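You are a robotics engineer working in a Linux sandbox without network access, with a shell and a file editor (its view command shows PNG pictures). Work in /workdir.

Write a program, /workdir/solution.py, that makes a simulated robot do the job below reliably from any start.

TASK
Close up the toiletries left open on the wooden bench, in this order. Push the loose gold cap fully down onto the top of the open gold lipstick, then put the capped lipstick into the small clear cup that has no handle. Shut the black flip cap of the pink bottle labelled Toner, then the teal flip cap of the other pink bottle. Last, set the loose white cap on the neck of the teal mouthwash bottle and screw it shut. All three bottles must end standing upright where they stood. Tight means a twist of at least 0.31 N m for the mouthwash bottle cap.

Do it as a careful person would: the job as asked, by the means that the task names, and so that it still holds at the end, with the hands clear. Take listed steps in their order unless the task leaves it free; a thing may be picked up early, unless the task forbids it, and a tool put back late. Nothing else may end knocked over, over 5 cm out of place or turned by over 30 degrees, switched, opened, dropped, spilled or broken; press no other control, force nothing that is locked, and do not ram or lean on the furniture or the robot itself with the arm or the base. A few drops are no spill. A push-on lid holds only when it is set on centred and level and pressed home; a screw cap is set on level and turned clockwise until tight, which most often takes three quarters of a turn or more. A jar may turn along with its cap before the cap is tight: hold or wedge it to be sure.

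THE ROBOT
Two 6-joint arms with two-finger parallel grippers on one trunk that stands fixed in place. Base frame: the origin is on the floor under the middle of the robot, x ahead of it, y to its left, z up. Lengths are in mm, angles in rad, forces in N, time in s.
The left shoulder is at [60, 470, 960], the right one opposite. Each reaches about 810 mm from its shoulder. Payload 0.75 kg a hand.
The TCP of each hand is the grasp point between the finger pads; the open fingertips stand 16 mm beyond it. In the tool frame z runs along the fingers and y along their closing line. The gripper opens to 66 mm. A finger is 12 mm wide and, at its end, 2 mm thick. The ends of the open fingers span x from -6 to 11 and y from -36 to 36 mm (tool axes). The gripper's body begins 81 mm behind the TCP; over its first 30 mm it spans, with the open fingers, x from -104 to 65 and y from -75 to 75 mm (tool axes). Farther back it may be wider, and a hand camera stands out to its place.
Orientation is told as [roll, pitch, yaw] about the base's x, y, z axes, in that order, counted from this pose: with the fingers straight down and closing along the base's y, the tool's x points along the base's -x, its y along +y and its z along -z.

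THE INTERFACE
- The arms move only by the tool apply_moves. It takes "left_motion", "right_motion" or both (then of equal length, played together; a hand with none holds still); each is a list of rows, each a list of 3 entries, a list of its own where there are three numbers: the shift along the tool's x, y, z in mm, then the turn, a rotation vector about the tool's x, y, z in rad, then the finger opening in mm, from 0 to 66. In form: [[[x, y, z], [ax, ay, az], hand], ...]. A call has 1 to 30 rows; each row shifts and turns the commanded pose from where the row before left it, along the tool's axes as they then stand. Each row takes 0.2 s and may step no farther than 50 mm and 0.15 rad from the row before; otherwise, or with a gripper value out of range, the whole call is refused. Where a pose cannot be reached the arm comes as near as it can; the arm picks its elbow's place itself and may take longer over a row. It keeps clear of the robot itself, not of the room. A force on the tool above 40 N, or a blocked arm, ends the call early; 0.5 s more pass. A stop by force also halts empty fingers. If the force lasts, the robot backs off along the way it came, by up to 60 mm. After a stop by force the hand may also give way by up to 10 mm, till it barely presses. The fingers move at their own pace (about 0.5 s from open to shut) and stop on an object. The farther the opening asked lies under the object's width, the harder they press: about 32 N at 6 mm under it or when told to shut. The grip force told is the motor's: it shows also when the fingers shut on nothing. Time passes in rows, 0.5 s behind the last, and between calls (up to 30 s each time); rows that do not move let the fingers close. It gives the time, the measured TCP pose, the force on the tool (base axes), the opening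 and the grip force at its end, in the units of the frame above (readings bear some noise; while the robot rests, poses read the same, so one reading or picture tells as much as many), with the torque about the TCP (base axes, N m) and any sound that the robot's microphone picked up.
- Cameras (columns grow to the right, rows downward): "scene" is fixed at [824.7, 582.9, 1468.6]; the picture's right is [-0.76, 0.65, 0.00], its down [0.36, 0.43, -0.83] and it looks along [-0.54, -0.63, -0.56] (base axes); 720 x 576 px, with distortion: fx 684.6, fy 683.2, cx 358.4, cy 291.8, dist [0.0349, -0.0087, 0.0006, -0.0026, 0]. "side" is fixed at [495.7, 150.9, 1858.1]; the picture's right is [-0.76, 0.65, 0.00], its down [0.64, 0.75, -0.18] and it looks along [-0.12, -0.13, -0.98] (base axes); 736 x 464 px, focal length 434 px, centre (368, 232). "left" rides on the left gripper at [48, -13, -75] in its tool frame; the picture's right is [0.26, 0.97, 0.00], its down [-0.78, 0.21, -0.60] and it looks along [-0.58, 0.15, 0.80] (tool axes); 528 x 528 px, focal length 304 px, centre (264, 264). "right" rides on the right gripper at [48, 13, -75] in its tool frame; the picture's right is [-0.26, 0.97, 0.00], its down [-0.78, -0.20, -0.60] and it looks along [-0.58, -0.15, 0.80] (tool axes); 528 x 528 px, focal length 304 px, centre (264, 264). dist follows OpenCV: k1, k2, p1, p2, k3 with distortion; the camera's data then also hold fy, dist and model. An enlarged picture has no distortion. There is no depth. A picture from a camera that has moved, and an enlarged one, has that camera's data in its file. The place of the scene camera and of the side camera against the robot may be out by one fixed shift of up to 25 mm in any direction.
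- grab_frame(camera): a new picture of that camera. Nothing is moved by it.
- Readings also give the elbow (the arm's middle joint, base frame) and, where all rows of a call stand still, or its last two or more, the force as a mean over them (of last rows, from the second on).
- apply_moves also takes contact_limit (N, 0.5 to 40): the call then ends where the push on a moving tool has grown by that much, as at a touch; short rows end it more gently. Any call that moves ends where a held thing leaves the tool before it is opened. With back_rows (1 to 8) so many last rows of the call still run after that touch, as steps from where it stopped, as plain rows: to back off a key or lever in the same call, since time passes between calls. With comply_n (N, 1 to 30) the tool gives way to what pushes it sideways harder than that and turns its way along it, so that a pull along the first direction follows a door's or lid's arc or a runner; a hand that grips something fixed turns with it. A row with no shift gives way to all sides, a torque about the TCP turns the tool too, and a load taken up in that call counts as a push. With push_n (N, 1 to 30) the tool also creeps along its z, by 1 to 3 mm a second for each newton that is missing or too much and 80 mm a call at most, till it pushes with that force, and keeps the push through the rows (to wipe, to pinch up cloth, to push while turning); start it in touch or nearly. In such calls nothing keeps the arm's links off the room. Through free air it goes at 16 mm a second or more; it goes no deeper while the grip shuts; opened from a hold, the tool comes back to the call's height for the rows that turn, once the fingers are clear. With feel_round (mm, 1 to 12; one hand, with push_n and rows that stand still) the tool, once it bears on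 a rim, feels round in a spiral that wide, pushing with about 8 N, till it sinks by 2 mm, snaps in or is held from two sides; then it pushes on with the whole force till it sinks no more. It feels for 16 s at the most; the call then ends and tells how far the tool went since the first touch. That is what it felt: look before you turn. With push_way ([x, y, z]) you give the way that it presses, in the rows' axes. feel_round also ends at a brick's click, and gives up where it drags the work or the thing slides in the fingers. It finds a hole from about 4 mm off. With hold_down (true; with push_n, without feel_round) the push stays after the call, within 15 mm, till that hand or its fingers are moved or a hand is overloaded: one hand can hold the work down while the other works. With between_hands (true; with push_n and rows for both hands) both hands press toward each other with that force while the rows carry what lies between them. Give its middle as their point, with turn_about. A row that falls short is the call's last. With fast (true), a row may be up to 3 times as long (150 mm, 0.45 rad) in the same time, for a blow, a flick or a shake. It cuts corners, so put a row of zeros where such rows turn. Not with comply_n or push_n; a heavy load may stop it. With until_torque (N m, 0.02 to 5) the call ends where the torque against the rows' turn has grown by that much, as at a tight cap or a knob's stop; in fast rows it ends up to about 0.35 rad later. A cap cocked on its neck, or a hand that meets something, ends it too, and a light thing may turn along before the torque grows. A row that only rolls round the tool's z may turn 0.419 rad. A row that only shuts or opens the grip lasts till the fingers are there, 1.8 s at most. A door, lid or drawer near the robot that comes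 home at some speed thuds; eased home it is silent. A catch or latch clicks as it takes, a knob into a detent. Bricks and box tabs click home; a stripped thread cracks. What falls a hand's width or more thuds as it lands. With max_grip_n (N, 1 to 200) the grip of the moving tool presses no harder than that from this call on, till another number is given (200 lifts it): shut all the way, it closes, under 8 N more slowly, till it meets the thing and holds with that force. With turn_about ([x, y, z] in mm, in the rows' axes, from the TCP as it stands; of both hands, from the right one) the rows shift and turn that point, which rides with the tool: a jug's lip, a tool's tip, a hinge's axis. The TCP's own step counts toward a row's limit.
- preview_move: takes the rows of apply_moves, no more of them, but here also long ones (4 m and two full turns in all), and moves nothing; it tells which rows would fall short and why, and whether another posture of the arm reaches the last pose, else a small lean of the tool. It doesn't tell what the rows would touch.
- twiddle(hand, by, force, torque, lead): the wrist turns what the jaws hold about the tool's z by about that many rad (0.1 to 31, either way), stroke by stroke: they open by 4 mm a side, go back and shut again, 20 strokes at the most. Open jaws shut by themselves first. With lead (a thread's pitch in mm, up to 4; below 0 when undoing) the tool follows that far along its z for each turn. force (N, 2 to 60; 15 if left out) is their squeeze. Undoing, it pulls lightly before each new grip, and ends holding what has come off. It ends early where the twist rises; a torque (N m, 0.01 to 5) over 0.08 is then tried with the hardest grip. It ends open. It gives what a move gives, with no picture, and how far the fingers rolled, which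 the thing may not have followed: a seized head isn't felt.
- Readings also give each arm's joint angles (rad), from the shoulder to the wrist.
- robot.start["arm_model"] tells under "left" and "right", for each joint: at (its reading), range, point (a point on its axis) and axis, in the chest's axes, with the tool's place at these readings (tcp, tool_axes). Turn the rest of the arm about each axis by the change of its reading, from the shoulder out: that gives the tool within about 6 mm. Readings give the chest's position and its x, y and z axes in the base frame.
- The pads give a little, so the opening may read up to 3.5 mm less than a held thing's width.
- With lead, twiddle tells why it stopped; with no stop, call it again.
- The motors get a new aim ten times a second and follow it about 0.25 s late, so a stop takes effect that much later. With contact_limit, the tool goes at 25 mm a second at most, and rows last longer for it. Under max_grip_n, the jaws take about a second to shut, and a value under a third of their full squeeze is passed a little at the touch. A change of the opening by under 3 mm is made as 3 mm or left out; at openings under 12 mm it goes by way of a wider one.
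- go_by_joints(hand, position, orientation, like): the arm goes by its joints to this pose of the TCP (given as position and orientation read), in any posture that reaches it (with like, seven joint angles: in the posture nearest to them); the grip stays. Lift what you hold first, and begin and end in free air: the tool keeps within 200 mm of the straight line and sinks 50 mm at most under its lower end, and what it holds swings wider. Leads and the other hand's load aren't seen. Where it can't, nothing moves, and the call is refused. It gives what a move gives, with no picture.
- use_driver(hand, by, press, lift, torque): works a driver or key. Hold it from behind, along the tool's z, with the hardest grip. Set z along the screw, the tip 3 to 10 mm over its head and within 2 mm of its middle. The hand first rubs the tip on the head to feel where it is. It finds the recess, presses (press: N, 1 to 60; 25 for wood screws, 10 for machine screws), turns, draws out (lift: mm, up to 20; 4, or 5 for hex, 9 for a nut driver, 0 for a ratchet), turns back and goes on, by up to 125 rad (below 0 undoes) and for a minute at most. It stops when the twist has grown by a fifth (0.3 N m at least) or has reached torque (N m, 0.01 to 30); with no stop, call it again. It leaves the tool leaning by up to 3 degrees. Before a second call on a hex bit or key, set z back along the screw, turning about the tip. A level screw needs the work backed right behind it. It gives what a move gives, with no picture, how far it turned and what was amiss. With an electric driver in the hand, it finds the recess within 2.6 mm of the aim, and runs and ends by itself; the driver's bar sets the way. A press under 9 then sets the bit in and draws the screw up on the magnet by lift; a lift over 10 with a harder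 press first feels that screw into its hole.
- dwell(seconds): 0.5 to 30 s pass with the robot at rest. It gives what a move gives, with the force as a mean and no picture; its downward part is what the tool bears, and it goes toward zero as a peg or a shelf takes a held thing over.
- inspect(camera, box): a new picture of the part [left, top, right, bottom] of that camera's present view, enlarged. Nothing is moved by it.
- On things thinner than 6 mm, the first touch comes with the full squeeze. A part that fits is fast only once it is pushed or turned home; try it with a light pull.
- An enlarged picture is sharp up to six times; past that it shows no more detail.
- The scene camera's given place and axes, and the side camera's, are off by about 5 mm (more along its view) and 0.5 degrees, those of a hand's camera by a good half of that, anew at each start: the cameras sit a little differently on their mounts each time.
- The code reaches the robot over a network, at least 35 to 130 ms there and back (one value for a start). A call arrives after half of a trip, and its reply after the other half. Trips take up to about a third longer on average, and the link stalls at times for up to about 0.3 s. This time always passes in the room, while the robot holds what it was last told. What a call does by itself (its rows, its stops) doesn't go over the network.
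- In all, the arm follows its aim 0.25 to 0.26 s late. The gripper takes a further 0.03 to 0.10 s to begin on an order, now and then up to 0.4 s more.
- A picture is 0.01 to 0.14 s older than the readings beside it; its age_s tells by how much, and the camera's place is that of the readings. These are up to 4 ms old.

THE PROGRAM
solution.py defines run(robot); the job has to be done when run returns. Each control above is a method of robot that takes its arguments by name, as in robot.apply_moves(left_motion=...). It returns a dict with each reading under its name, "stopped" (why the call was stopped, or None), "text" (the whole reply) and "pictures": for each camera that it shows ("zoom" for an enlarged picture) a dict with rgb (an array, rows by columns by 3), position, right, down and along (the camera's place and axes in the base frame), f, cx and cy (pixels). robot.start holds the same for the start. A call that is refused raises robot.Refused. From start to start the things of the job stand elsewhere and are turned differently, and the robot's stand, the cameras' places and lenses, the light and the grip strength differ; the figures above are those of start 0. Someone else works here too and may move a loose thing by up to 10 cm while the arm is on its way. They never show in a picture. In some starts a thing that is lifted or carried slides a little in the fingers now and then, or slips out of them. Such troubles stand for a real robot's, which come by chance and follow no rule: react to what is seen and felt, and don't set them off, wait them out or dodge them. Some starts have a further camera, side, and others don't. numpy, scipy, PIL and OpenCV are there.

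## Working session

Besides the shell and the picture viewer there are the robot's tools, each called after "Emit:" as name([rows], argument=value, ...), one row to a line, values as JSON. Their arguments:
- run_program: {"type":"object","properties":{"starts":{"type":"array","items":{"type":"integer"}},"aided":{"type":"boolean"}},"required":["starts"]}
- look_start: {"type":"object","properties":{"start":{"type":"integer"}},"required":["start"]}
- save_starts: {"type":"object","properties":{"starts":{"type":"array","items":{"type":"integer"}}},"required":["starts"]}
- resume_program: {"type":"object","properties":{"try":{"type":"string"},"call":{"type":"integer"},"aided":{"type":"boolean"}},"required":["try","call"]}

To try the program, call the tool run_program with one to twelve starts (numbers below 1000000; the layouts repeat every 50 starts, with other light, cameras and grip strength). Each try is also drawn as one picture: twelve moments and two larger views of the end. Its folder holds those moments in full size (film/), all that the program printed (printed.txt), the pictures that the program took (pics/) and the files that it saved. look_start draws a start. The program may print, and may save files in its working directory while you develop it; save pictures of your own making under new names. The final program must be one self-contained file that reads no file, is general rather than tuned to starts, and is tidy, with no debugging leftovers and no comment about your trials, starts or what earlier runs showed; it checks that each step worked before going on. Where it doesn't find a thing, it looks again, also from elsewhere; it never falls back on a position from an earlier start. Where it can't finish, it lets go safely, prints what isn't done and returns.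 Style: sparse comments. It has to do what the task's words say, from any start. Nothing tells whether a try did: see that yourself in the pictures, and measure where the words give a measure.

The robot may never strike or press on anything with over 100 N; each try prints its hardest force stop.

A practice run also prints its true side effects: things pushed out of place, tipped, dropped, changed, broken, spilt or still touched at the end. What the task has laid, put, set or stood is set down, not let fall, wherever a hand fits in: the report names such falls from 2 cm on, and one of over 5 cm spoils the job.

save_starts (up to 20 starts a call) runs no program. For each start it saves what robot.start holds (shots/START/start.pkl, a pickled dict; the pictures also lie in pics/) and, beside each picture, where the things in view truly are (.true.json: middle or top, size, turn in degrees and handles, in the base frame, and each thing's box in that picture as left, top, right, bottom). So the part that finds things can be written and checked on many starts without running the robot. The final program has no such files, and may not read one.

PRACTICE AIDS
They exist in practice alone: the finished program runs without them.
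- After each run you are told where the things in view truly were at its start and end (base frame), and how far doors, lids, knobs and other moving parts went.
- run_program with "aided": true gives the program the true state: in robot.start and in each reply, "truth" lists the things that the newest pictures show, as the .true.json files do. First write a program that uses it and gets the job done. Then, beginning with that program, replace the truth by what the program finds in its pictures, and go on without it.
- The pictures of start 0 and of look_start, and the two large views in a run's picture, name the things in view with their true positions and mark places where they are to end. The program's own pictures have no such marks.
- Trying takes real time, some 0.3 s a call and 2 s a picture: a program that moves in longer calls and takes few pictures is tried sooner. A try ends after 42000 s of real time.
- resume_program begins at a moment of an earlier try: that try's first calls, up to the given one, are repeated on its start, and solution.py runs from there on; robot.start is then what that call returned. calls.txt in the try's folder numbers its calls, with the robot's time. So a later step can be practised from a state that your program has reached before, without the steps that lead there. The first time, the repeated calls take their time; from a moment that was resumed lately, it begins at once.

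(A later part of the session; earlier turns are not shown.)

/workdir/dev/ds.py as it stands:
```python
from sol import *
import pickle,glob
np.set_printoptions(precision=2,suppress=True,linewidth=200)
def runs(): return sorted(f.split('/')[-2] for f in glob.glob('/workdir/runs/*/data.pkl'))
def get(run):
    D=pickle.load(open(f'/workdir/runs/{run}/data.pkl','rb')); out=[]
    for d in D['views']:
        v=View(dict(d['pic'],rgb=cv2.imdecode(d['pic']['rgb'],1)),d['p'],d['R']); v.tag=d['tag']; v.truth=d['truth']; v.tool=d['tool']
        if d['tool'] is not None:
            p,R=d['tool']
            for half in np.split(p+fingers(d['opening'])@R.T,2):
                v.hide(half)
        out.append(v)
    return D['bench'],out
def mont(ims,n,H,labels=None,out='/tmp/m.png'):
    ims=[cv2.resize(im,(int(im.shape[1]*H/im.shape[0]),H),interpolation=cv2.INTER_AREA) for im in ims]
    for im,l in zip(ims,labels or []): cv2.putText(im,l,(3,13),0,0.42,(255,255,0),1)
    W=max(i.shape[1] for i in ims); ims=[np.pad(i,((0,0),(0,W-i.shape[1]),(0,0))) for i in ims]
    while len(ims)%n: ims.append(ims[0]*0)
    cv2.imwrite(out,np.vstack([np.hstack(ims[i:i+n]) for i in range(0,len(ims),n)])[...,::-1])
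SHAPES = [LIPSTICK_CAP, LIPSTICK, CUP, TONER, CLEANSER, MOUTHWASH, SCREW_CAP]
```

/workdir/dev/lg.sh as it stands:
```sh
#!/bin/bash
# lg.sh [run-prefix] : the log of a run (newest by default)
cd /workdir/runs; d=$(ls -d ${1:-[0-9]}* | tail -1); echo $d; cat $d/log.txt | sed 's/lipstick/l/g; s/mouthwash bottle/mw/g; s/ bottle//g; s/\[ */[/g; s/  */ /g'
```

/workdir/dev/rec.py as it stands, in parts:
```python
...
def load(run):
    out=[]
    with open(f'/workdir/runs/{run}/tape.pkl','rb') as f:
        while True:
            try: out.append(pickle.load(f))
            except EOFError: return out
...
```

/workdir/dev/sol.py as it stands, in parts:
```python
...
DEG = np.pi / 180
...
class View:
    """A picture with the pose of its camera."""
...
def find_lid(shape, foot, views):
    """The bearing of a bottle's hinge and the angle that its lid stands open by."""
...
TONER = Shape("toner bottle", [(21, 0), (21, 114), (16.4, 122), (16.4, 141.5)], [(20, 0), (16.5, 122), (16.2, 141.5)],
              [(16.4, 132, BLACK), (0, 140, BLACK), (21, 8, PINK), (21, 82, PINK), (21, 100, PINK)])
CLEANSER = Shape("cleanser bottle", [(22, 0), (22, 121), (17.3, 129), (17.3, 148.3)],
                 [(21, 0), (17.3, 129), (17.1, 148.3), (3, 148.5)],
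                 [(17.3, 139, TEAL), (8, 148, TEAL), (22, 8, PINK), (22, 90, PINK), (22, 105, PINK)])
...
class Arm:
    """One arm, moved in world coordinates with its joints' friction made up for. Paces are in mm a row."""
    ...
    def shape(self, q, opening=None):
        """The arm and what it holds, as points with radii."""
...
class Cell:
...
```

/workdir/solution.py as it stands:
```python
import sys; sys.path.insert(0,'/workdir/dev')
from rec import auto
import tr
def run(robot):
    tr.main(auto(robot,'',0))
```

View /tmp/m.png

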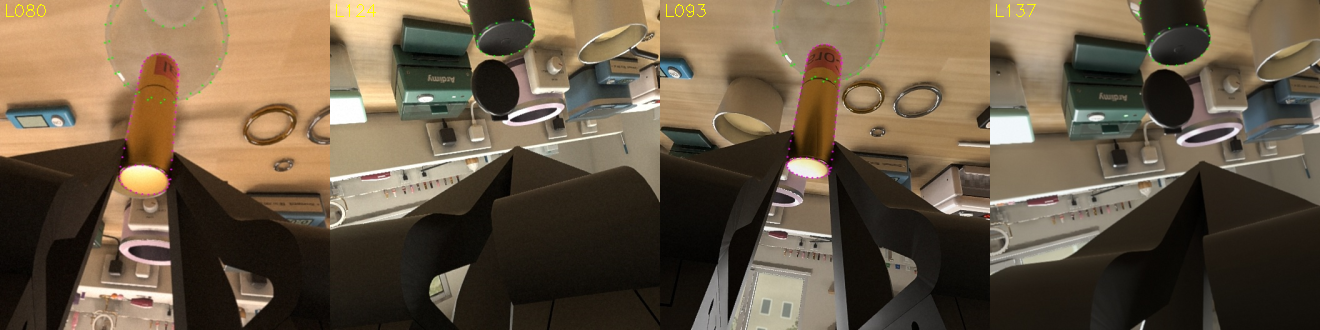

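```bash
cd /workdir/dev; mkdir -p sets; cat > ext.py <<'E'
"""replay a tape with the sol.py it was made with, and keep the surveys and close looks"""
import sys,pickle,copy,rec,sol
from sol import *
def pv(v): return dict(pic=dict(v.picture,rgb=cv2.imencode('.png',v.rgb)[1]),p=v.p,R=v.R,hidden=cv2.imencode('.png',v.hidden)[1])
for run in sys.argv[1:]:
    rb=rec.Rec(None,run); out=dict(surveys=[],looks=[])
    o_s,o_l,o_r,o_z=Cell.survey,Cell.locate,sol.refine,Arm.zoom; st={}
    def sv(c,*a,**k):
        o_s(c,*a,**k); out['surveys'].append(dict(n=rb.n,views=[pv(v) for v in c.views],truth=copy.deepcopy(rb.truth),bench=c.calibration.bench,things={t.shape.name:(t.foot,t.lid) for t in c.things}))
    def zo(arm,view,points): st['view']=view; st['close']=o_z(arm,view,points); return st['close']
    def lo(c,arm,t,*a,**k):
        before=t.foot; st.clear()
        try: return o_l(c,arm,t,*a,**k)
        finally:
            if 'close' in st: out['looks'].append(dict(n=rb.n,name=t.shape.name,before=before,foot=t.foot,view=pv(st['view']),close=pv(st['close']),tool=arm.pose,opening=arm.opening,side=arm.side,held=arm.held and (arm.held.shape.name,arm.held.at,arm.held.axes),truth=copy.deepcopy(rb.truth)))
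    Cell.survey,Cell.locate,Arm.zoom=sv,lo,zo
    try: sol.run(rb)
    except (rec.EndOfTape,Exception) as e: print(run,'ended',repr(e)[:80])
    Cell.survey,Cell.locate,Arm.zoom=o_s,o_l,o_z
    pickle.dump(out,open(f'sets/{run}.pkl','wb')); print(run,rb.n,len(out['surveys']),len(out['looks']),flush=True)
E
cat >> ds.py <<'E'
def uv(d):
    v=View(dict(d['pic'],rgb=cv2.imdecode(d['pic']['rgb'],1)),d['p'],d['R']); v.hidden=cv2.imdecode(d['hidden'],0); return v
def sets(pat='*'):
    for f in sorted(glob.glob(f'/workdir/dev/sets/{pat}.pkl')): yield f.split('/')[-1][:-4],pickle.load(open(f,'rb'))
E
export OMP_NUM_THREADS=1 OPENBLAS_NUM_THREADS=1; time (python3 ext.py 022_start{1,2,3,4} > /tmp/e1 2>&1 & python3 ext.py 022_start{5,6,7,8} > /tmp/e2 2>&1; wait); grep -h "^022" /tmp/e1 /tmp/e2; for s in 1 2 3 4 5 6 7 8; do ./lg.sh 022_start$s | awk '/HEARD click/{printf "%s@%s ",$1,last} / press [0-9]/{last=$4} / glide /{last="swipe"}'; done; df -h /workdir | tail -1
```

```text
022_start1 331 5 16
022_start2 341 2 20
022_start3 ended Trouble('the left arm was stopped: stopped in row 8 (left hand): the force on th
022_start3 247 2 17
022_start4 396 3 21
022_start5 306 2 17
022_start6 303 2 18
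022_start7 300 2 20
022_start8 450 4 18
[109@5 [191@17 [178@13 [115@7 [168@15 [179@5 [172@9 [224@19 /dev/vda        252G  3.6G   78G   5% /
real	8m38.108s
user	15m54.132s
sys	0m2.645s
```

```bash
cd /workdir/dev; for s in 2 8 3; do ./lg.sh 022_start$s | awk '/locate cleanser/{f=1} f&&/ press | dip /{print} f&&/press ->/{exit}' | sed 's/op 0.0//; s/cleanser b/c/g' | cut -c1-120; done; ./lg.sh 022_start2 | sed -n '/locate toner/,/HEARD click/p' | tail -6 | cut -c1-140
```

```text
[183 389] dip 4.0 at [579.7 -251.1 158.4] T: c lid [570 -250 1004] a5.9
[183 389] press 3 [0.2 -0.4 3. ] F [-1. -1.6 -1.1]  [] 
[184 390] press 5 [-0. -0.4 2.5] F [-13.4 -4.9 -1.2]  [] 
[185 391] press 7 [-0.6 -0.6 1.9] F [-12.6 -6.5 1.7]  [] 
[186 392] press 9 [-0.2 -0.5 1.6] F [21.5 8.6 22.3]  [] T: c lid [570 -250 1004] a4.3
[187 394] press 11 [-0.4 -0.7 1.5] F [3.4 -0.3 14.2]  [] 
[188 394] press 13 [-0.9 -0.6 1.4] F [-2.3 -2. 13.1]  [] 
[189 396] press 15 [-1.1 -0.5 1.4] F [17.2 6.2 26.1]  [] 
[190 396] press 17 [-1.5 -0.5 0.7] F [11.8 4.5 21.8]  [] T: c lid [568 -250 1003] a1.3
[191 397] press 19 [-1.5 -0.5 0.2] F [5. 0.3 20.9]  ['click'] 
[192 399] press -> True [-1.5 -0.7 0.7] 
[215 509] dip 4.0 at [580.6 -251.5 159.3] 
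[215 509] press 3 [1.3 0.1 4. ] F [-10.2 -1.9 -1.4]  [] 
[216 511] press 5 [0.5 -0.5 3.5] F [5.9 1.7 9.9]  [] T: c lid [570 -251 1004] a4.6
[217 512] press 7 [-1.7 -1. 3.1] F [5.5 1.4 13.1]  [] T: c lid [568 -252 1004] a4.1
[218 513] press 9 [-2.8 -0.4 3.3] F [10.2 3.1 16.6]  [] T: c lid [566 -252 1004] a4.0; c [568 -251 925] t2
[219 514] press 11 [-4.3 -0.5 3. ] F [7.1 1.8 17.6]  [] 
[220 515] press 13 [-3.9 -0.4 3.1] F [13.1 4. 23.2]  [] 
[221 516] press 15 [-3.8 0.3 3.3] F [6.2 1.6 21.4]  [] 
[222 517] press 17 [-1.8 0.2 3. ] F [4.6 0.6 21.9]  [] 
[223 518] press 19 [0.5 0.3 2.7] F [7.3 1.3 24.8]  [] T: c lid [569 -250 1004] a3.8; c [569 -250 925]
[224 519] press 21 [2. 1.1 1. ] F [10.7 4.9 27.7]  ['click'] T: c lid [571 -250 1002] a-0.0
[225 521] press -> True [2.1 1.2 1.5] 
[172 358] dip 4.0 at [525.6 -298.8 157.7] 
[172 358] press 3 [0.2 -0.2 2.4] F [-0.1 0.5 -0.3]  [] 
[173 360] press 5 [0. -0.4 1.9] F [-5.9 -1.6 5. ]  [] T: c lid [520 -300 1004] a4.9
[174 361] press 7 [-0.8 -0.4 1.6] F [-10.7 -4.6 5.1]  [] 
[175 362] press 9 [-0.9 -0.4 1.6] F [1.4 1.1 12.7]  [] 
[176 363] press 11 [0.8 -0.3 1.1] F [14.9 4.3 23. ]  [] 
[177 364] press 13 [0.5 -0.3 0.7] F [3.7 1.6 16.8]  [] T: c lid [520 -300 1003] a2.1
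[178 364] press 15 [0.4 -0.4 -0.4] F [20.2 5.9 27.4]  ['click'] T: c lid [520 -300 1002] a-0.0
[179 366] press -> True [-0.2 -0.9 0.3] 
[186 392] press 9 [-0.2 -0.5 1.6] F [21.5 8.6 22.3] op 0.0 [] T: cleanser b lid [570 -250 1004] a4.3
[187 394] press 11 [-0.4 -0.7 1.5] F [3.4 -0.3 14.2] op 0.0 [] 
[188 394] press 13 [-0.9 -0.6 1.4] F [-2.3 -2. 13.1] op 0.0 [] 
[189 396] press 15 [-1.1 -0.5 1.4] F [17.2 6.2 26.1] op 0.0 [] 
[190 396] press 17 [-1.5 -0.5 0.7] F [11.8 4.5 21.8] op 0.0 [] T: cleanser b lid [568 -250 1003] a1.3
[191 397] HEARD click
```

```bash
cd /workdir/dev; cat > v5.py <<'E'
from ds import *
ims=[];lab=[]
for run,D in sets():
    for l in D['looks']:
        if l['name'] in ('toner bottle','cleanser bottle'):
            lid=l['truth'][l['name']+' lid']; b=l['truth'][l['name']]
            if b['tilt']>3: continue
            shape=TONER if l['name'][0]=='t' else CLEANSER
            v=uv(l['view']); r=find_lid(shape,l['foot'],[v]); print(run,l['n'],l['name'][:5],lid['now'],np.array(r)/DEG)
            if lid['now']<5: ims.append(v.rgb); lab.append(f"{run} {l['n']} {r[1]/DEG:.0f}")
mont(ims[:8],4,330,lab)
E
python3 v5.py | paste - -
```

```text
022_start1 124 toner 100.0 [  4. 114.]	022_start2 95 toner 100.0 [  8. 104.]
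022_start2 114 toner -0.0 [242. 143.]	022_start2 172 clean 100.0 [194.  63.]
022_start2 196 clean -0.0 [0. 3.]	022_start3 99 toner 100.0 [216.  93.]
022_start3 160 clean 100.0 [184.  44.]	022_start3 183 clean -0.0 [-8.  6.]
022_start4 98 toner 100.0 [-2. 86.]	022_start4 120 toner -0.0 [218. 110.]
022_start4 179 clean 100.0 [196.  60.]	022_start4 197 clean 115.1 [ 2. -3.]
022_start4 210 clean 123.0 [-8.  0.]	022_start5 98 toner 100.0 [-2. 86.]
022_start5 141 clean 100.0 [194.  47.]	022_start5 173 clean -0.0 [8. 3.]
022_start6 104 toner 100.0 [  6. 137.]	022_start6 165 clean 100.0 [194.  63.]
022_start6 184 clean -0.0 [8. 6.]	022_start7 99 toner 100.0 [  8. 140.]
022_start7 158 clean 100.0 [214.  47.]	022_start7 177 clean -0.0 [308.  14.]
022_start8 137 toner 100.0 [  8. 137.]	022_start8 204 clean 100.0 [178.  97.]
022_start8 229 clean -0.0 [176. 127.]	
```

View /tmp/m.png

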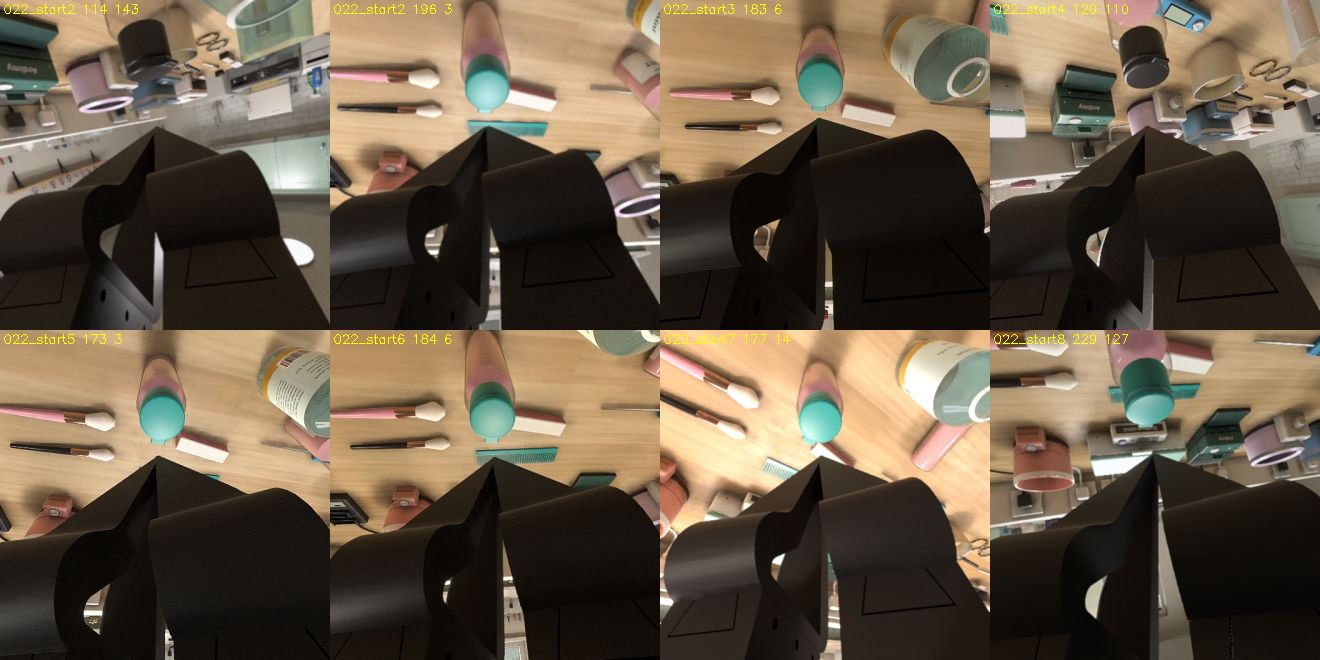

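```bash
cd /workdir/dev; ls; wc -l parts/*; cat parts/a_base.py; cat build.sh go.sh
```

```text
__pycache__
an1.py
an2.py
an3.py
an4.py
an5.py
an6.py
an7.py
an8.py
build.sh
col1.py
ds.py
exp1.py
exp10.py
exp2.py
exp3.py
exp4.py
exp5.py
exp6.py
exp7.py
exp8.py
exp9.py
ext.py
fing.py
fitm.py
go.sh
grain.py
hview.py
hview2.py
kin.py
last.sh
layouts.pkl
lg.sh
lib0.py
mont.py
ortho.py
parts
plan1.py
plan2.py
poses_004_start0.pkl
poses_004_start5.pkl
rec.py
sets
sol.py
summ.py
summ2.py
tile.py
tr.py
v1.py
v2.py
v3.py
v4.py
v5.py
  484 parts/a_base.py
  191 parts/b_vision.py
  271 parts/c_arm.py
  181 parts/d_cell.py
  297 parts/e_job.py
 1424 total
"""Close up the toiletries: cap the lipstick and put it in the cup, shut two flip caps, screw on the mouthwash cap.

Lengths are in mm, angles in rad. "World" is the base frame as calibrated from the bench's wood grain.
"""
import re

import cv2
import numpy as np
from scipy.spatial.distance import cdist
from scipy.spatial.transform import Rotation

UP = np.array([0.0, 0.0, 1.0])
SIDES = ("left", "right")
DEG = np.pi / 180


class Trouble(Exception):
    """A step that did not work."""


# ---------------------------------------------------------------- geometry

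def unit(v):
    return v / np.maximum(np.linalg.norm(v, axis=-1, keepdims=True), 1e-9)


def norm(v):
    return float(np.linalg.norm(v))


def rot(vector):
    return cv2.Rodrigues(np.asarray(vector, float))[0]


def rotvec(R):
    return Rotation.from_matrix(R).as_rotvec()


def rot_y(a):
    c, s = np.cos(a), np.sin(a)
    return np.array([[c, 0, s], [0, 1, 0], [-s, 0, c]])


def rot_z(a):
    c, s = np.cos(a), np.sin(a)
    return np.array([[c, -s, 0], [s, c, 0], [0, 0, 1]])


def flat(angle):
    return np.array([np.cos(angle), np.sin(angle), 0.0])


def bearing(v):
    return float(np.arctan2(v[1], v[0]))


def angle_between(a, b):
    return float(np.arccos(np.clip(unit(a) @ unit(b), -1, 1)))


def turn_onto(a, b):
    return rot(unit(np.cross(a, b)) * angle_between(a, b))


def attitude(heading, lean, roll=0.0):
    """Tool axes with the fingers leaning from straight down toward the heading."""
    return rot_z(heading) @ rot_y(np.pi - lean) @ rot_z(roll)


def jacobian(f, x, steps):
    base = f(x)
    return base, np.stack([(f(x + d) - base) / s for d, s in zip(np.diag(steps), steps)], -1)


def grid(*axes):
    return np.stack(np.meshgrid(*axes, indexing="ij"), -1).reshape(-1, len(axes))


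# ---------------------------------------------------------------- the arm's build

UPPER_ARM, CRANK, FOREARM, HAND = np.hypot(60, 300), np.arctan2(60, 300), 300.0, 199.7
JOINT_LOW = np.array([-2.0, -1.0, 0.52, -2.8, -1.7, -2.8])
JOINT_HIGH = np.array([2.0, 1.15, 2.8, 2.8, 2.12, 2.8])
OPEN = 66.0
PINCH = np.array([3.0, 0.0, 11.0])
CAMERA_AT = {"left": np.array([48.25, -12.72, -74.72]), "right": np.array([48.24, 12.72, -75.52])}
CAMERA_AXES = {side: Rotation.from_matrix(np.array([[0.256 * s, 0.9667, 0], [-0.7758, 0.2055 * s, -0.5966],
                                                    [-0.5767, 0.1527 * s, 0.8025]]).T).as_matrix()
               for side, s in zip(SIDES, (1, -1))}


def forward(q):
    """TCP, tool axes, elbow and wrist, from the shoulder."""
    waist = rot_z(q[0])
    elbow = waist @ rot_y(q[1] + CRANK)[:, 2] * UPPER_ARM
    R = waist @ rot_y(q[1] + q[2])
    wrist = elbow + R[:, 2] * FOREARM
    R = R @ rot_z(q[3]) @ rot_y(q[4]) @ rot_z(q[5])
    return wrist + R[:, 2] * HAND, R, elbow, wrist


def inverse(p, R, near):
    wrist = p - R[:, 2] * HAND
    d = norm(wrist)
    if not 100 < d < UPPER_ARM + FOREARM - 0.1:
        return None
    pitch = (np.arctan2(norm(wrist[:2]), wrist[2]) - CRANK
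             - np.arccos((UPPER_ARM ** 2 + d * d - FOREARM ** 2) / (2 * UPPER_ARM * d)))
    bend = CRANK + np.arccos((d * d - UPPER_ARM ** 2 - FOREARM ** 2) / (2 * UPPER_ARM * FOREARM))
    M = (rot_z(bearing(wrist)) @ rot_y(pitch + bend)).T @ R
    both = [np.array([bearing(wrist), pitch, bend, np.arctan2(s * M[1, 2], s * M[0, 2]),
                      s * np.arccos(np.clip(M[2, 2], -1, 1)), np.arctan2(s * M[2, 1], -s * M[2, 0])]) for s in (1, -1)]
    return min(both, key=lambda q: abs(q[3] - near[3]))


def loft(*sections, spacing=9.0):
    """Points on a solid given by rectangular sections (z, x0, x1, y0, y1)."""
    points = []
    for a, b in zip(sections, sections[1:]):
        for z, x0, x1, y0, y1 in np.linspace(a, b, int(abs(a[0] - b[0]) / spacing) + 2):
            xs, ys = (np.linspace(u, v, int((v - u) / spacing) + 2) for u, v in ((x0, x1), (y0, y1)))
            points += [grid(xs, [y0, y1], [z]), grid([x0, x1], ys, [z])]
    return np.unique(np.vstack(points).round(1), axis=0)


FINGER = loft((16, -2, 9, 0, 2.5), (-20, -14, 17, 3, 17), (-36, -21, 21, 5, 25), (-52, -27, 28, 6, 27),
              (-71, -19, 19, 7, 27), spacing=7)
PALM = np.vstack([loft((-71, -19, 19, -76, 76), (-100, -20, 31, -76, 76), spacing=13),
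                  loft((-84, -40, -20, -16, 16), (-133, -62, 14, -16, 16), spacing=13),
                  loft((-92, -104, -95, -24, 24), (-114, -115, -60, -24, 24), (-137, -78, -68, -24, 24), spacing=13),
                  loft((-66, 40, 65, -27, 27), (-92, 30, 65, -27, 27), spacing=13),
                  loft((-140, -24, 24, -29, 29), (-220, -28, 28, -29, 29), spacing=18)])


def fingers(opening):
    one = FINGER + [0, opening / 2, 0]
    return np.vstack([one, one * [1, -1, 1]])


def finger_edges(opening):
    """Points on the fingers' outline as the hand camera sees it, their tangents and the side that is dark."""
    points, tangents, dark = [], [], []
    for s in (1, -1):
        for a, b, count, sign in (((8.3, 2.3, 15.3), (15.5, 16.7, -19.2), 10, 1),
                                  ((-1.3, -0.1, 15.3), (-13.4, 3.2, -19.2), 10, -1),
                                  ((8.3, -0.1, 15.3), (-1.3, -0.1, 15.3), 4, -1)):
            a, b = ((np.array(v) + [0, opening / 2, 0]) * [1, s, 1] for v in (a, b))
            points.append(a + np.linspace(0.15, 0.85, count)[:, None] * (b - a))
            tangents += [unit(b - a)] * count
            dark += [sign * s] * count
    return np.vstack(points), np.array(tangents), np.array(dark)


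# ---------------------------------------------------------------- pictures

def blur(image, sigma):
    return cv2.GaussianBlur(np.asarray(image, np.float32), (0, 0), sigma)


def sample(image, uv, interpolation=cv2.INTER_LINEAR):
    """Image values at the pixel positions uv, an array of rows by columns by 2."""
    return cv2.remap(image, np.asarray(uv, np.float32), None, interpolation, borderMode=cv2.BORDER_REPLICATE)


def told_pose(picture):
    axes = np.array([picture["right"], picture["down"], picture["along"]], float).T
    return np.array(picture["position"], float), Rotation.from_matrix(axes).as_matrix()


class View:
    """A picture with the pose of its camera."""

    def __init__(self, picture, p, R):
        self.picture, self.rgb, self.p, self.R = picture, picture["rgb"], p, R
        self.f = picture["f"]
        self.K = np.array([[self.f, 0, picture["cx"] - 0.5], [0, picture.get("fy", self.f), picture["cy"] - 0.5],
                           [0, 0, 1]])
        self.size = np.array(self.rgb.shape[1::-1])
        self.hidden = np.zeros(self.rgb.shape[:2], np.uint8)
        self.cache, self.tones = {}, None

    def project(self, points):
        d = (points - self.p) @ self.R
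        depth = np.maximum(d[..., 2], 1e-3)
        x, y = d[..., 0] / depth, d[..., 1] / depth
        if self.picture.get("dist") is not None:
            k1, k2, p1, p2, k3 = self.picture["dist"]
            r2 = np.minimum(x * x + y * y, 2.0)
            s = 1 + r2 * (k1 + r2 * (k2 + r2 * k3))
            x, y = x * s + 2 * p1 * x * y + p2 * (r2 + 2 * x * x), y * s + p1 * (r2 + 2 * y * y) + 2 * p2 * x * y
        return np.clip(np.stack([x * self.K[0, 0] + self.K[0, 2], y * self.K[1, 1] + self.K[1, 2]], -1), -2e4, 2e4)

    def scale(self, point):
        """Pixels to the millimetre."""
        return self.f / max((point - self.p) @ self.R[:, 2], 20)

    def hide(self, points, margin=1):
        hull = cv2.convexHull(self.project(points[(points - self.p) @ self.R[:, 2] > 8]).astype(np.int32))
        cv2.fillConvexPoly(self.hidden, hull, 1)
        cv2.polylines(self.hidden, [hull], True, 1, 2 * margin)

    def shows(self, uv):
        at = np.clip(uv, 0, self.size - 1).astype(int)
        return ((uv >= 2) & (uv <= self.size - 3)).all(-1) & (self.hidden[at[..., 1], at[..., 0]] == 0)

    def levels(self, sigma):
        return np.log(blur(self.rgb, max(sigma, 0.6)) + 20)

    def likeness(self, colour, uv):
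        """How like a colour the picture is at these pixels, from 0 to 1."""
        if self.tones is None:
            self.tones, wood = tones_of(self.rgb), wood_mask(self.rgb)
            self.tones -= np.median(self.tones[wood], 0) if wood.sum() > 2000 else np.float32([0.15, 0.26, 5.2])
        at = np.clip(uv + 0.5, 0, self.size - 1).astype(int)
        return np.exp(-0.3 * (((self.tones[at[..., 1], at[..., 0]] - colour[:3]) / colour[3:]) ** 2).sum(-1))

    def edge_ways(self, slack):
        """The direction of each pixel's edge as a vector at twice the angle; short where there is no edge."""
        slack = 1.4 ** round(np.log(max(slack, 1)) / np.log(1.4))
        if slack not in self.cache:
            gy, gx = np.gradient(self.levels(0.6 * slack), axis=(0, 1))
            xx, xy, yy = (blur((a * b).sum(2), 0.6 * slack) for a, b in ((gx, gx), (gx, gy), (gy, gy)))
            self.cache[slack] = np.dstack([xx - yy, 2 * xy]) / (xx + yy + np.float32(0.03 / slack) ** 2)[..., None]
        return self.cache[slack]

    def normals(self, points, tangents):
        uv = self.project(points)
        return uv, unit(self.project(points + 0.1 * tangents) - uv)[:, ::-1] * [1, -1]


def plane_to_rays(p, R, height):
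    return R.T @ np.array([[1, 0, -p[0]], [0, 1, -p[1]], [0, 0, height - p[2]]])


def mapped(H, points):
    out = np.c_[points, np.ones(len(points))] @ H.T
    return out[:, :2] / out[:, 2:]


def peaks(strength, offsets):
    """Position and height of each row's highest peak."""
    i = strength[:, 1:-1].argmax(1) + 1
    before, top, after = (strength[np.arange(len(i)), i + k] for k in (-1, 0, 1))
    shift = np.clip(0.5 * (before - after) / np.minimum(before - 2 * top + after, -1e-6), -1, 1)
    return offsets[i] + shift * (offsets[1] - offsets[0]), top


def fit_mount(side, pictures, opening):
    """The hand camera's pose in the tool frame, from the outline of the fingers."""
    at, axes = CAMERA_AT[side], CAMERA_AXES[side]
    grey = np.mean([picture["rgb"].mean(2) for picture in pictures], 0)
    points, tangents, dark = finger_edges(opening)

    def view(x):
        return View(pictures[0], at + axes @ x[:3], axes @ rot(x[3:]))

    told = view(np.zeros(6))
    outward = told.normals(points, tangents)[1] * dark[:, None]
    shifts = grid(np.arange(-7, 7.1, 0.7), np.arange(-7, 7.1, 0.7), np.arange(-16, 16.1, 2))
    uv = told.project(points - (shifts @ axes.T)[:, None])
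    level = np.log(blur(grey, 1.5) + 15)
    contrast = np.clip(sample(level, uv + 2 * outward) - sample(level, uv - 2 * outward), -0.8, 0.8).mean(1)
    x = np.r_[shifts[contrast.argmax()], 0, 0, 0]
    spread = np.array([3, 3, 6, 0.25 * DEG, 0.25 * DEG, 0.25 * DEG])
    for reach in (5, 4, 3, 2, 2):
        offsets = np.arange(-reach, reach + 0.1, 0.5)
        uv, J = jacobian(lambda v: view(v).project(points), x, spread * 1e-3)
        profile = sample(blur(grey, 0.7), uv[:, None] + outward[:, None] * offsets[:, None], cv2.INTER_CUBIC)
        miss, strength = peaks(np.gradient(profile, axis=1), offsets)
        J = np.einsum("ni,nij->nj", outward, J)
        weight = (strength > 3) * 25 / (1 + (4 * miss / reach) ** 2)
        x = x + np.linalg.solve(J.T * weight @ J + np.diag(spread ** -2), J.T @ (weight * miss) - x / spread ** 2)
    if np.mean((abs(miss) < 0.6) & (strength > 3)) < 0.7:
        raise Trouble(f"the {side} hand's camera does not show its fingers clearly")
    return view(x).p, view(x).R


# ---------------------------------------------------------------- calibration from the wood grain

def tones_of(rgb):
    red, green, blue = np.log(blur(rgb, 0.8) + 8).transpose(2, 0, 1)
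    return np.dstack([red - green, green - blue, green])


def wood_mask(rgb):
    tones = tones_of(rgb)
    warm = (tones > [0.04, 0.08, 4.2]).all(2)
    if warm.sum() < 100:
        return warm
    warm &= tones[..., 2] >= np.percentile(tones[warm][:, 2], 70) - 0.4
    like = (abs(tones - np.median(tones[warm], 0)) < [0.1, 0.17, 0.4]).all(2) & (tones[..., 2] < np.log(261))
    return cv2.erode(like.astype(np.uint8), np.ones((5, 5), np.uint8)) > 0


def grain(rgb, mask, fine):
    level, weight = np.log(rgb[..., 1:].mean(2, dtype=np.float32) + 5), mask.astype(np.float32)

    def mean(image, sigma):
        return blur(image * weight, sigma) / (blur(weight, sigma) + 1e-4)

    detail = (mean(level, fine) - mean(level, 4 * fine)) * weight
    return detail / np.sqrt(mean(detail ** 2, 12) + 1e-5)


def warp_basis(uv):
    u, v = uv.T
    one, zero = np.ones(len(u)), np.zeros(len(u))
    return np.stack([np.c_[one, u, v, zero, zero, zero, u * u, u * v], np.c_[zero, zero, zero, one, u, v, u * v, v * v]], 1)


class BenchMap:
    """The scene camera's pictures laid out on the bench, 1 mm a pixel."""
    ORIGIN, SIZE = (220, -620), (600, 1280)

    def __init__(self, zooms, height):
        p, R = told_pose(zooms[0])
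        self.to_rays = plane_to_rays(p, R, height) @ [[1, 0, self.ORIGIN[0]], [0, 1, self.ORIGIN[1]], [0, 0, 1]]
        self.rgb = np.zeros(self.SIZE[::-1] + (3,), np.uint8)
        for zoom in zooms:
            tile = self.lay_out(cv2.GaussianBlur(zoom["rgb"], (0, 0), 0.8), View(zoom, p, R).K @ self.to_rays)
            self.rgb = np.maximum(self.rgb, tile)
        self.mask = wood_mask(self.rgb)
        self.grain = {fine: grain(self.rgb, self.mask, fine) for fine in (1, 2)}

    def lay_out(self, rgb, H):
        out = cv2.warpPerspective(rgb, H, self.SIZE, flags=cv2.INTER_LINEAR | cv2.WARP_INVERSE_MAP)
        out[H[2, 0] * np.arange(self.SIZE[0]) + H[2, 1] * np.arange(self.SIZE[1])[:, None] + H[2, 2] < 20] = 0
        return out

    def search(self, rgb, H):
        """Improve a homography from the map to a picture that may be several centimetres out."""
        laid = self.lay_out(rgb, H)
        mask = wood_mask(laid)
        detail, pairs = grain(laid, mask, 1), []
        for i in range(0, self.SIZE[1] - 72, 24):
            for j in range(0, self.SIZE[0] - 48, 24):
                if mask[i:i + 72, j:j + 48].mean() > 0.6:
                    patch, i0, j0 = detail[i:i + 72, j:j + 48], max(i - 75, 0), max(j - 75, 0)
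                    score = cv2.matchTemplate(self.grain[1][i0:i + 147, j0:j + 123], patch, cv2.TM_CCORR)
                    _, best, _, (dj, di) = cv2.minMaxLoc(score)
                    if best > 0.3 * (patch ** 2).sum():
                        pairs.append((j0 + dj + 24, i0 + di + 36, j + 24, i + 36))
        if len(pairs) < 12:
            return H
        squash, pairs = np.diag([1, 0.4, 1]), np.array(pairs) * [1, 0.4, 1, 0.4]
        change = cv2.findHomography(pairs[:, :2], pairs[:, 2:], cv2.RANSAC, 2.0, maxIters=5000)[0]
        return H if change is None else H @ np.linalg.inv(squash) @ change @ squash

    def match(self, rgb, H, scales):
        """Four map points, their places in the picture and the covariance of that, or None."""
        corners = np.array([[-1, -1], [1, -1], [1, 1], [-1, 1.0]])
        from_corners = np.linalg.inv(warp_basis(corners).reshape(8, 8))
        for fine in scales:
            for _ in range(7):
                laid = self.lay_out(rgb, H)
                mask = wood_mask(laid) & self.mask
                if mask.sum() < 4000:
                    return None
                x, y, w, h = cv2.boundingRect(mask.astype(np.uint8))
                box = np.s_[y:y + h, x:x + w]
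                seen, known = grain(laid[box], mask[box], fine), self.grain[fine][box]
                rows, columns = (2 * k for k in np.nonzero(mask[box][::2, ::2]))
                at = np.c_[columns + x, rows + y]
                middle, half = at.mean(0), at.std(0) * 0.8 + 1
                slope = np.stack(np.gradient((seen + known) / 2)[::-1], -1)[rows, columns]
                J = np.einsum("ni,nij->nj", slope, warp_basis((at - middle) / half)) @ from_corners
                miss = (known - seen)[rows, columns]
                agreement = blur(seen * known, 10)[rows, columns]
                weight = np.clip(agreement - 0.15, 0.02, 1) / (1 + miss ** 2)
                information = J.T * weight @ J
                step = 1.3 * np.linalg.solve(information + np.eye(8), J.T @ (weight * miss)).reshape(4, 2)
                anchors = middle + corners * half
                H = H @ cv2.getPerspectiveTransform(np.float32(anchors), np.float32(anchors + step))
                if abs(step).max() < 0.06:
                    break
        if np.corrcoef(seen[rows, columns], known[rows, columns])[0, 1] < 0.35:
            return None
        return anchors, mapped(H, anchors), np.linalg.inv(information / 12 + np.eye(8) / 25) + 0.01 * np.eye(8)


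class Calibration:
    """Where the scene camera, the bench and the hands truly are, as against the readings."""
    # scene camera's shift and turn, bench height; for each arm joint offsets, sag, shoulder shift, camera's turn
    SPREAD = np.r_[[14] * 3, [0.5 * DEG] * 3, 30,
                   np.tile(np.r_[np.r_[1, 1, 1.2, 3, 3, 3, 0.4, 0.4, 0.4] * DEG, [1.5] * 3, [0.2 * DEG] * 3], 2)]
    PLAY = np.r_[np.r_[0.05, 0.08, 0.08, 0.1, 0.1, 0.1] * DEG, [0.35] * 3]
    BENCH_GUESS = 850.0

    def __init__(self, start):
        self.x = np.zeros(len(self.SPREAD))
        self.scene_told = told_pose(start["pictures"]["scene"])
        self.shoulder = {side: np.array(start["chest position"]) + start["arm_model"][side]["point"][1] for side in SIDES}
        self.mount = {side: (CAMERA_AT[side], CAMERA_AXES[side]) for side in SIDES}
        self.play = {side: np.zeros(9) for side in SIDES}
        self.sightings = []
        self.map = None

    @property
    def bench(self):
        return self.BENCH_GUESS + self.x[6]

    def scene_pose(self, x=None):
        x = self.x if x is None else x
        return self.scene_told[0] + x[:3], rot(x[3:6]) @ self.scene_told[1]

    def errors(self, side, q, x=None, play=None):
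        """Joint errors, the shoulder's place and the hand camera's turn."""
        own = (self.x if x is None else x)[7:].reshape(2, -1)[SIDES.index(side)]
        play = self.play[side] if play is None else play
        upper, fore, hand = np.sin([q[1] + CRANK, q[1] + q[2], q[1] + q[2] + q[4] * np.cos(q[3])])
        sag = np.array([0, own[6] * (upper + 0.8 * fore + 0.3 * hand - 1.2), own[7] * (fore + 0.5 * hand - 1), 0,
                        own[8] * hand * np.cos(q[3]), 0])
        return own[:6] + sag + play[:6], self.shoulder[side] + own[9:12] + play[6:], own[12:]

    def body(self, side, q, x=None, play=None):
        offsets, shoulder, _ = self.errors(side, q, x, play)
        p, R, elbow, wrist = forward(q + offsets)
        return p + shoulder, R, elbow + shoulder, wrist + shoulder

    def joints(self, side, p, R, near):
        """The readings at which the tool truly has this pose, or None."""
        true = inverse(p - self.errors(side, near)[1], R, near)
        if true is None:
            return None
        return true - self.errors(side, true - self.errors(side, true)[0])[0]

    def camera_on_tool(self, side, x=None):
        turn = rot(self.errors(side, np.zeros(6), x)[2])
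        return PINCH + turn @ (self.mount[side][0] - PINCH), turn @ self.mount[side][1]

    def camera_pose(self, side, q, x=None, play=None):
        p, R = self.body(side, q, x, play)[:2]
        at, axes = self.camera_on_tool(side, x)
        return p + R @ at, R @ axes

    def misfit(self, sighting, x, play):
        side, q, hand_rays, scene_rays, _ = sighting
        height = self.BENCH_GUESS + x[6]
        hits = [mapped(np.linalg.inv(plane_to_rays(*pose, height)), rays)
                for pose, rays in ((self.camera_pose(side, q, x, play), hand_rays), (self.scene_pose(x), scene_rays))]
        return (hits[0] - hits[1]).ravel()

    def weigh(self, sighting):
        """A sighting's misfit, its inverse covariance with the joints' play in it, and the play that explains it."""
        miss, J = jacobian(lambda play: self.misfit(sighting, self.x, play), np.zeros(9), self.PLAY * 0.1)
        weight = np.linalg.inv(sighting[4] + J * self.PLAY ** 2 @ J.T)
        return miss, weight, -self.PLAY ** 2 * (J.T @ weight @ miss)

    def solve(self, rounds):
        for _ in range(rounds):
            information, pull = np.diag(self.SPREAD ** -2), -self.x / self.SPREAD ** 2
            for sighting in self.sightings:
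                miss, weight, _ = self.weigh(sighting)
                J = jacobian(lambda x: self.misfit(sighting, x, np.zeros(9)), self.x, self.SPREAD * 1e-3)[1]
                weight = weight / np.sqrt(1 + miss @ weight @ miss / 25)
                information, pull = information + J.T @ weight @ J, pull - J.T @ weight @ miss
            self.x = self.x + np.linalg.solve(information, pull)

    def count(self, side):
        return sum(sighting[0] == side for sighting in self.sightings)

    def sight(self, side, q, picture):
        """Take in one picture of a hand camera; tells whether its grain was recognised."""
        new = self.count(side) < 3
        view = View(picture, *self.camera_pose(side, q))
        H = (view.K @ plane_to_rays(view.p, view.R, self.bench)
             @ np.linalg.inv(plane_to_rays(*self.scene_pose(), self.bench)) @ self.map.to_rays)
        close = view.f / (view.p[2] - self.bench) * 0.4
        rgb = cv2.GaussianBlur(view.rgb, (0, 0), close) if close > 0.5 else view.rgb
        found = self.map.match(rgb, self.map.search(rgb, H) if new else H, (2, 1))
        if found is None:
            return False
        anchors, pixels, covariance = found
        sighting = (side, q, mapped(np.linalg.inv(view.K), pixels), mapped(self.map.to_rays, anchors), covariance)
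        before = self.x
        self.sightings.append(sighting)
        self.solve(6 if new else 2)
        miss, weight, play = self.weigh(sighting)
        if miss @ weight @ miss > 120:
            self.x = before
            self.sightings.pop()
            return False
        self.play[side] = play
        return True
#!/bin/bash
cat /workdir/dev/parts/[a-z]_*.py > /workdir/dev/sol.py
#!/bin/bash
# go.sh module [tape call]
/workdir/dev/build.sh
cat > /workdir/solution.py <<F
import sys; sys.path.insert(0,'/workdir/dev')
from rec import auto
import $1
def run(robot):
    $1.main(auto(robot,'$2',${3:-0}))
F
```

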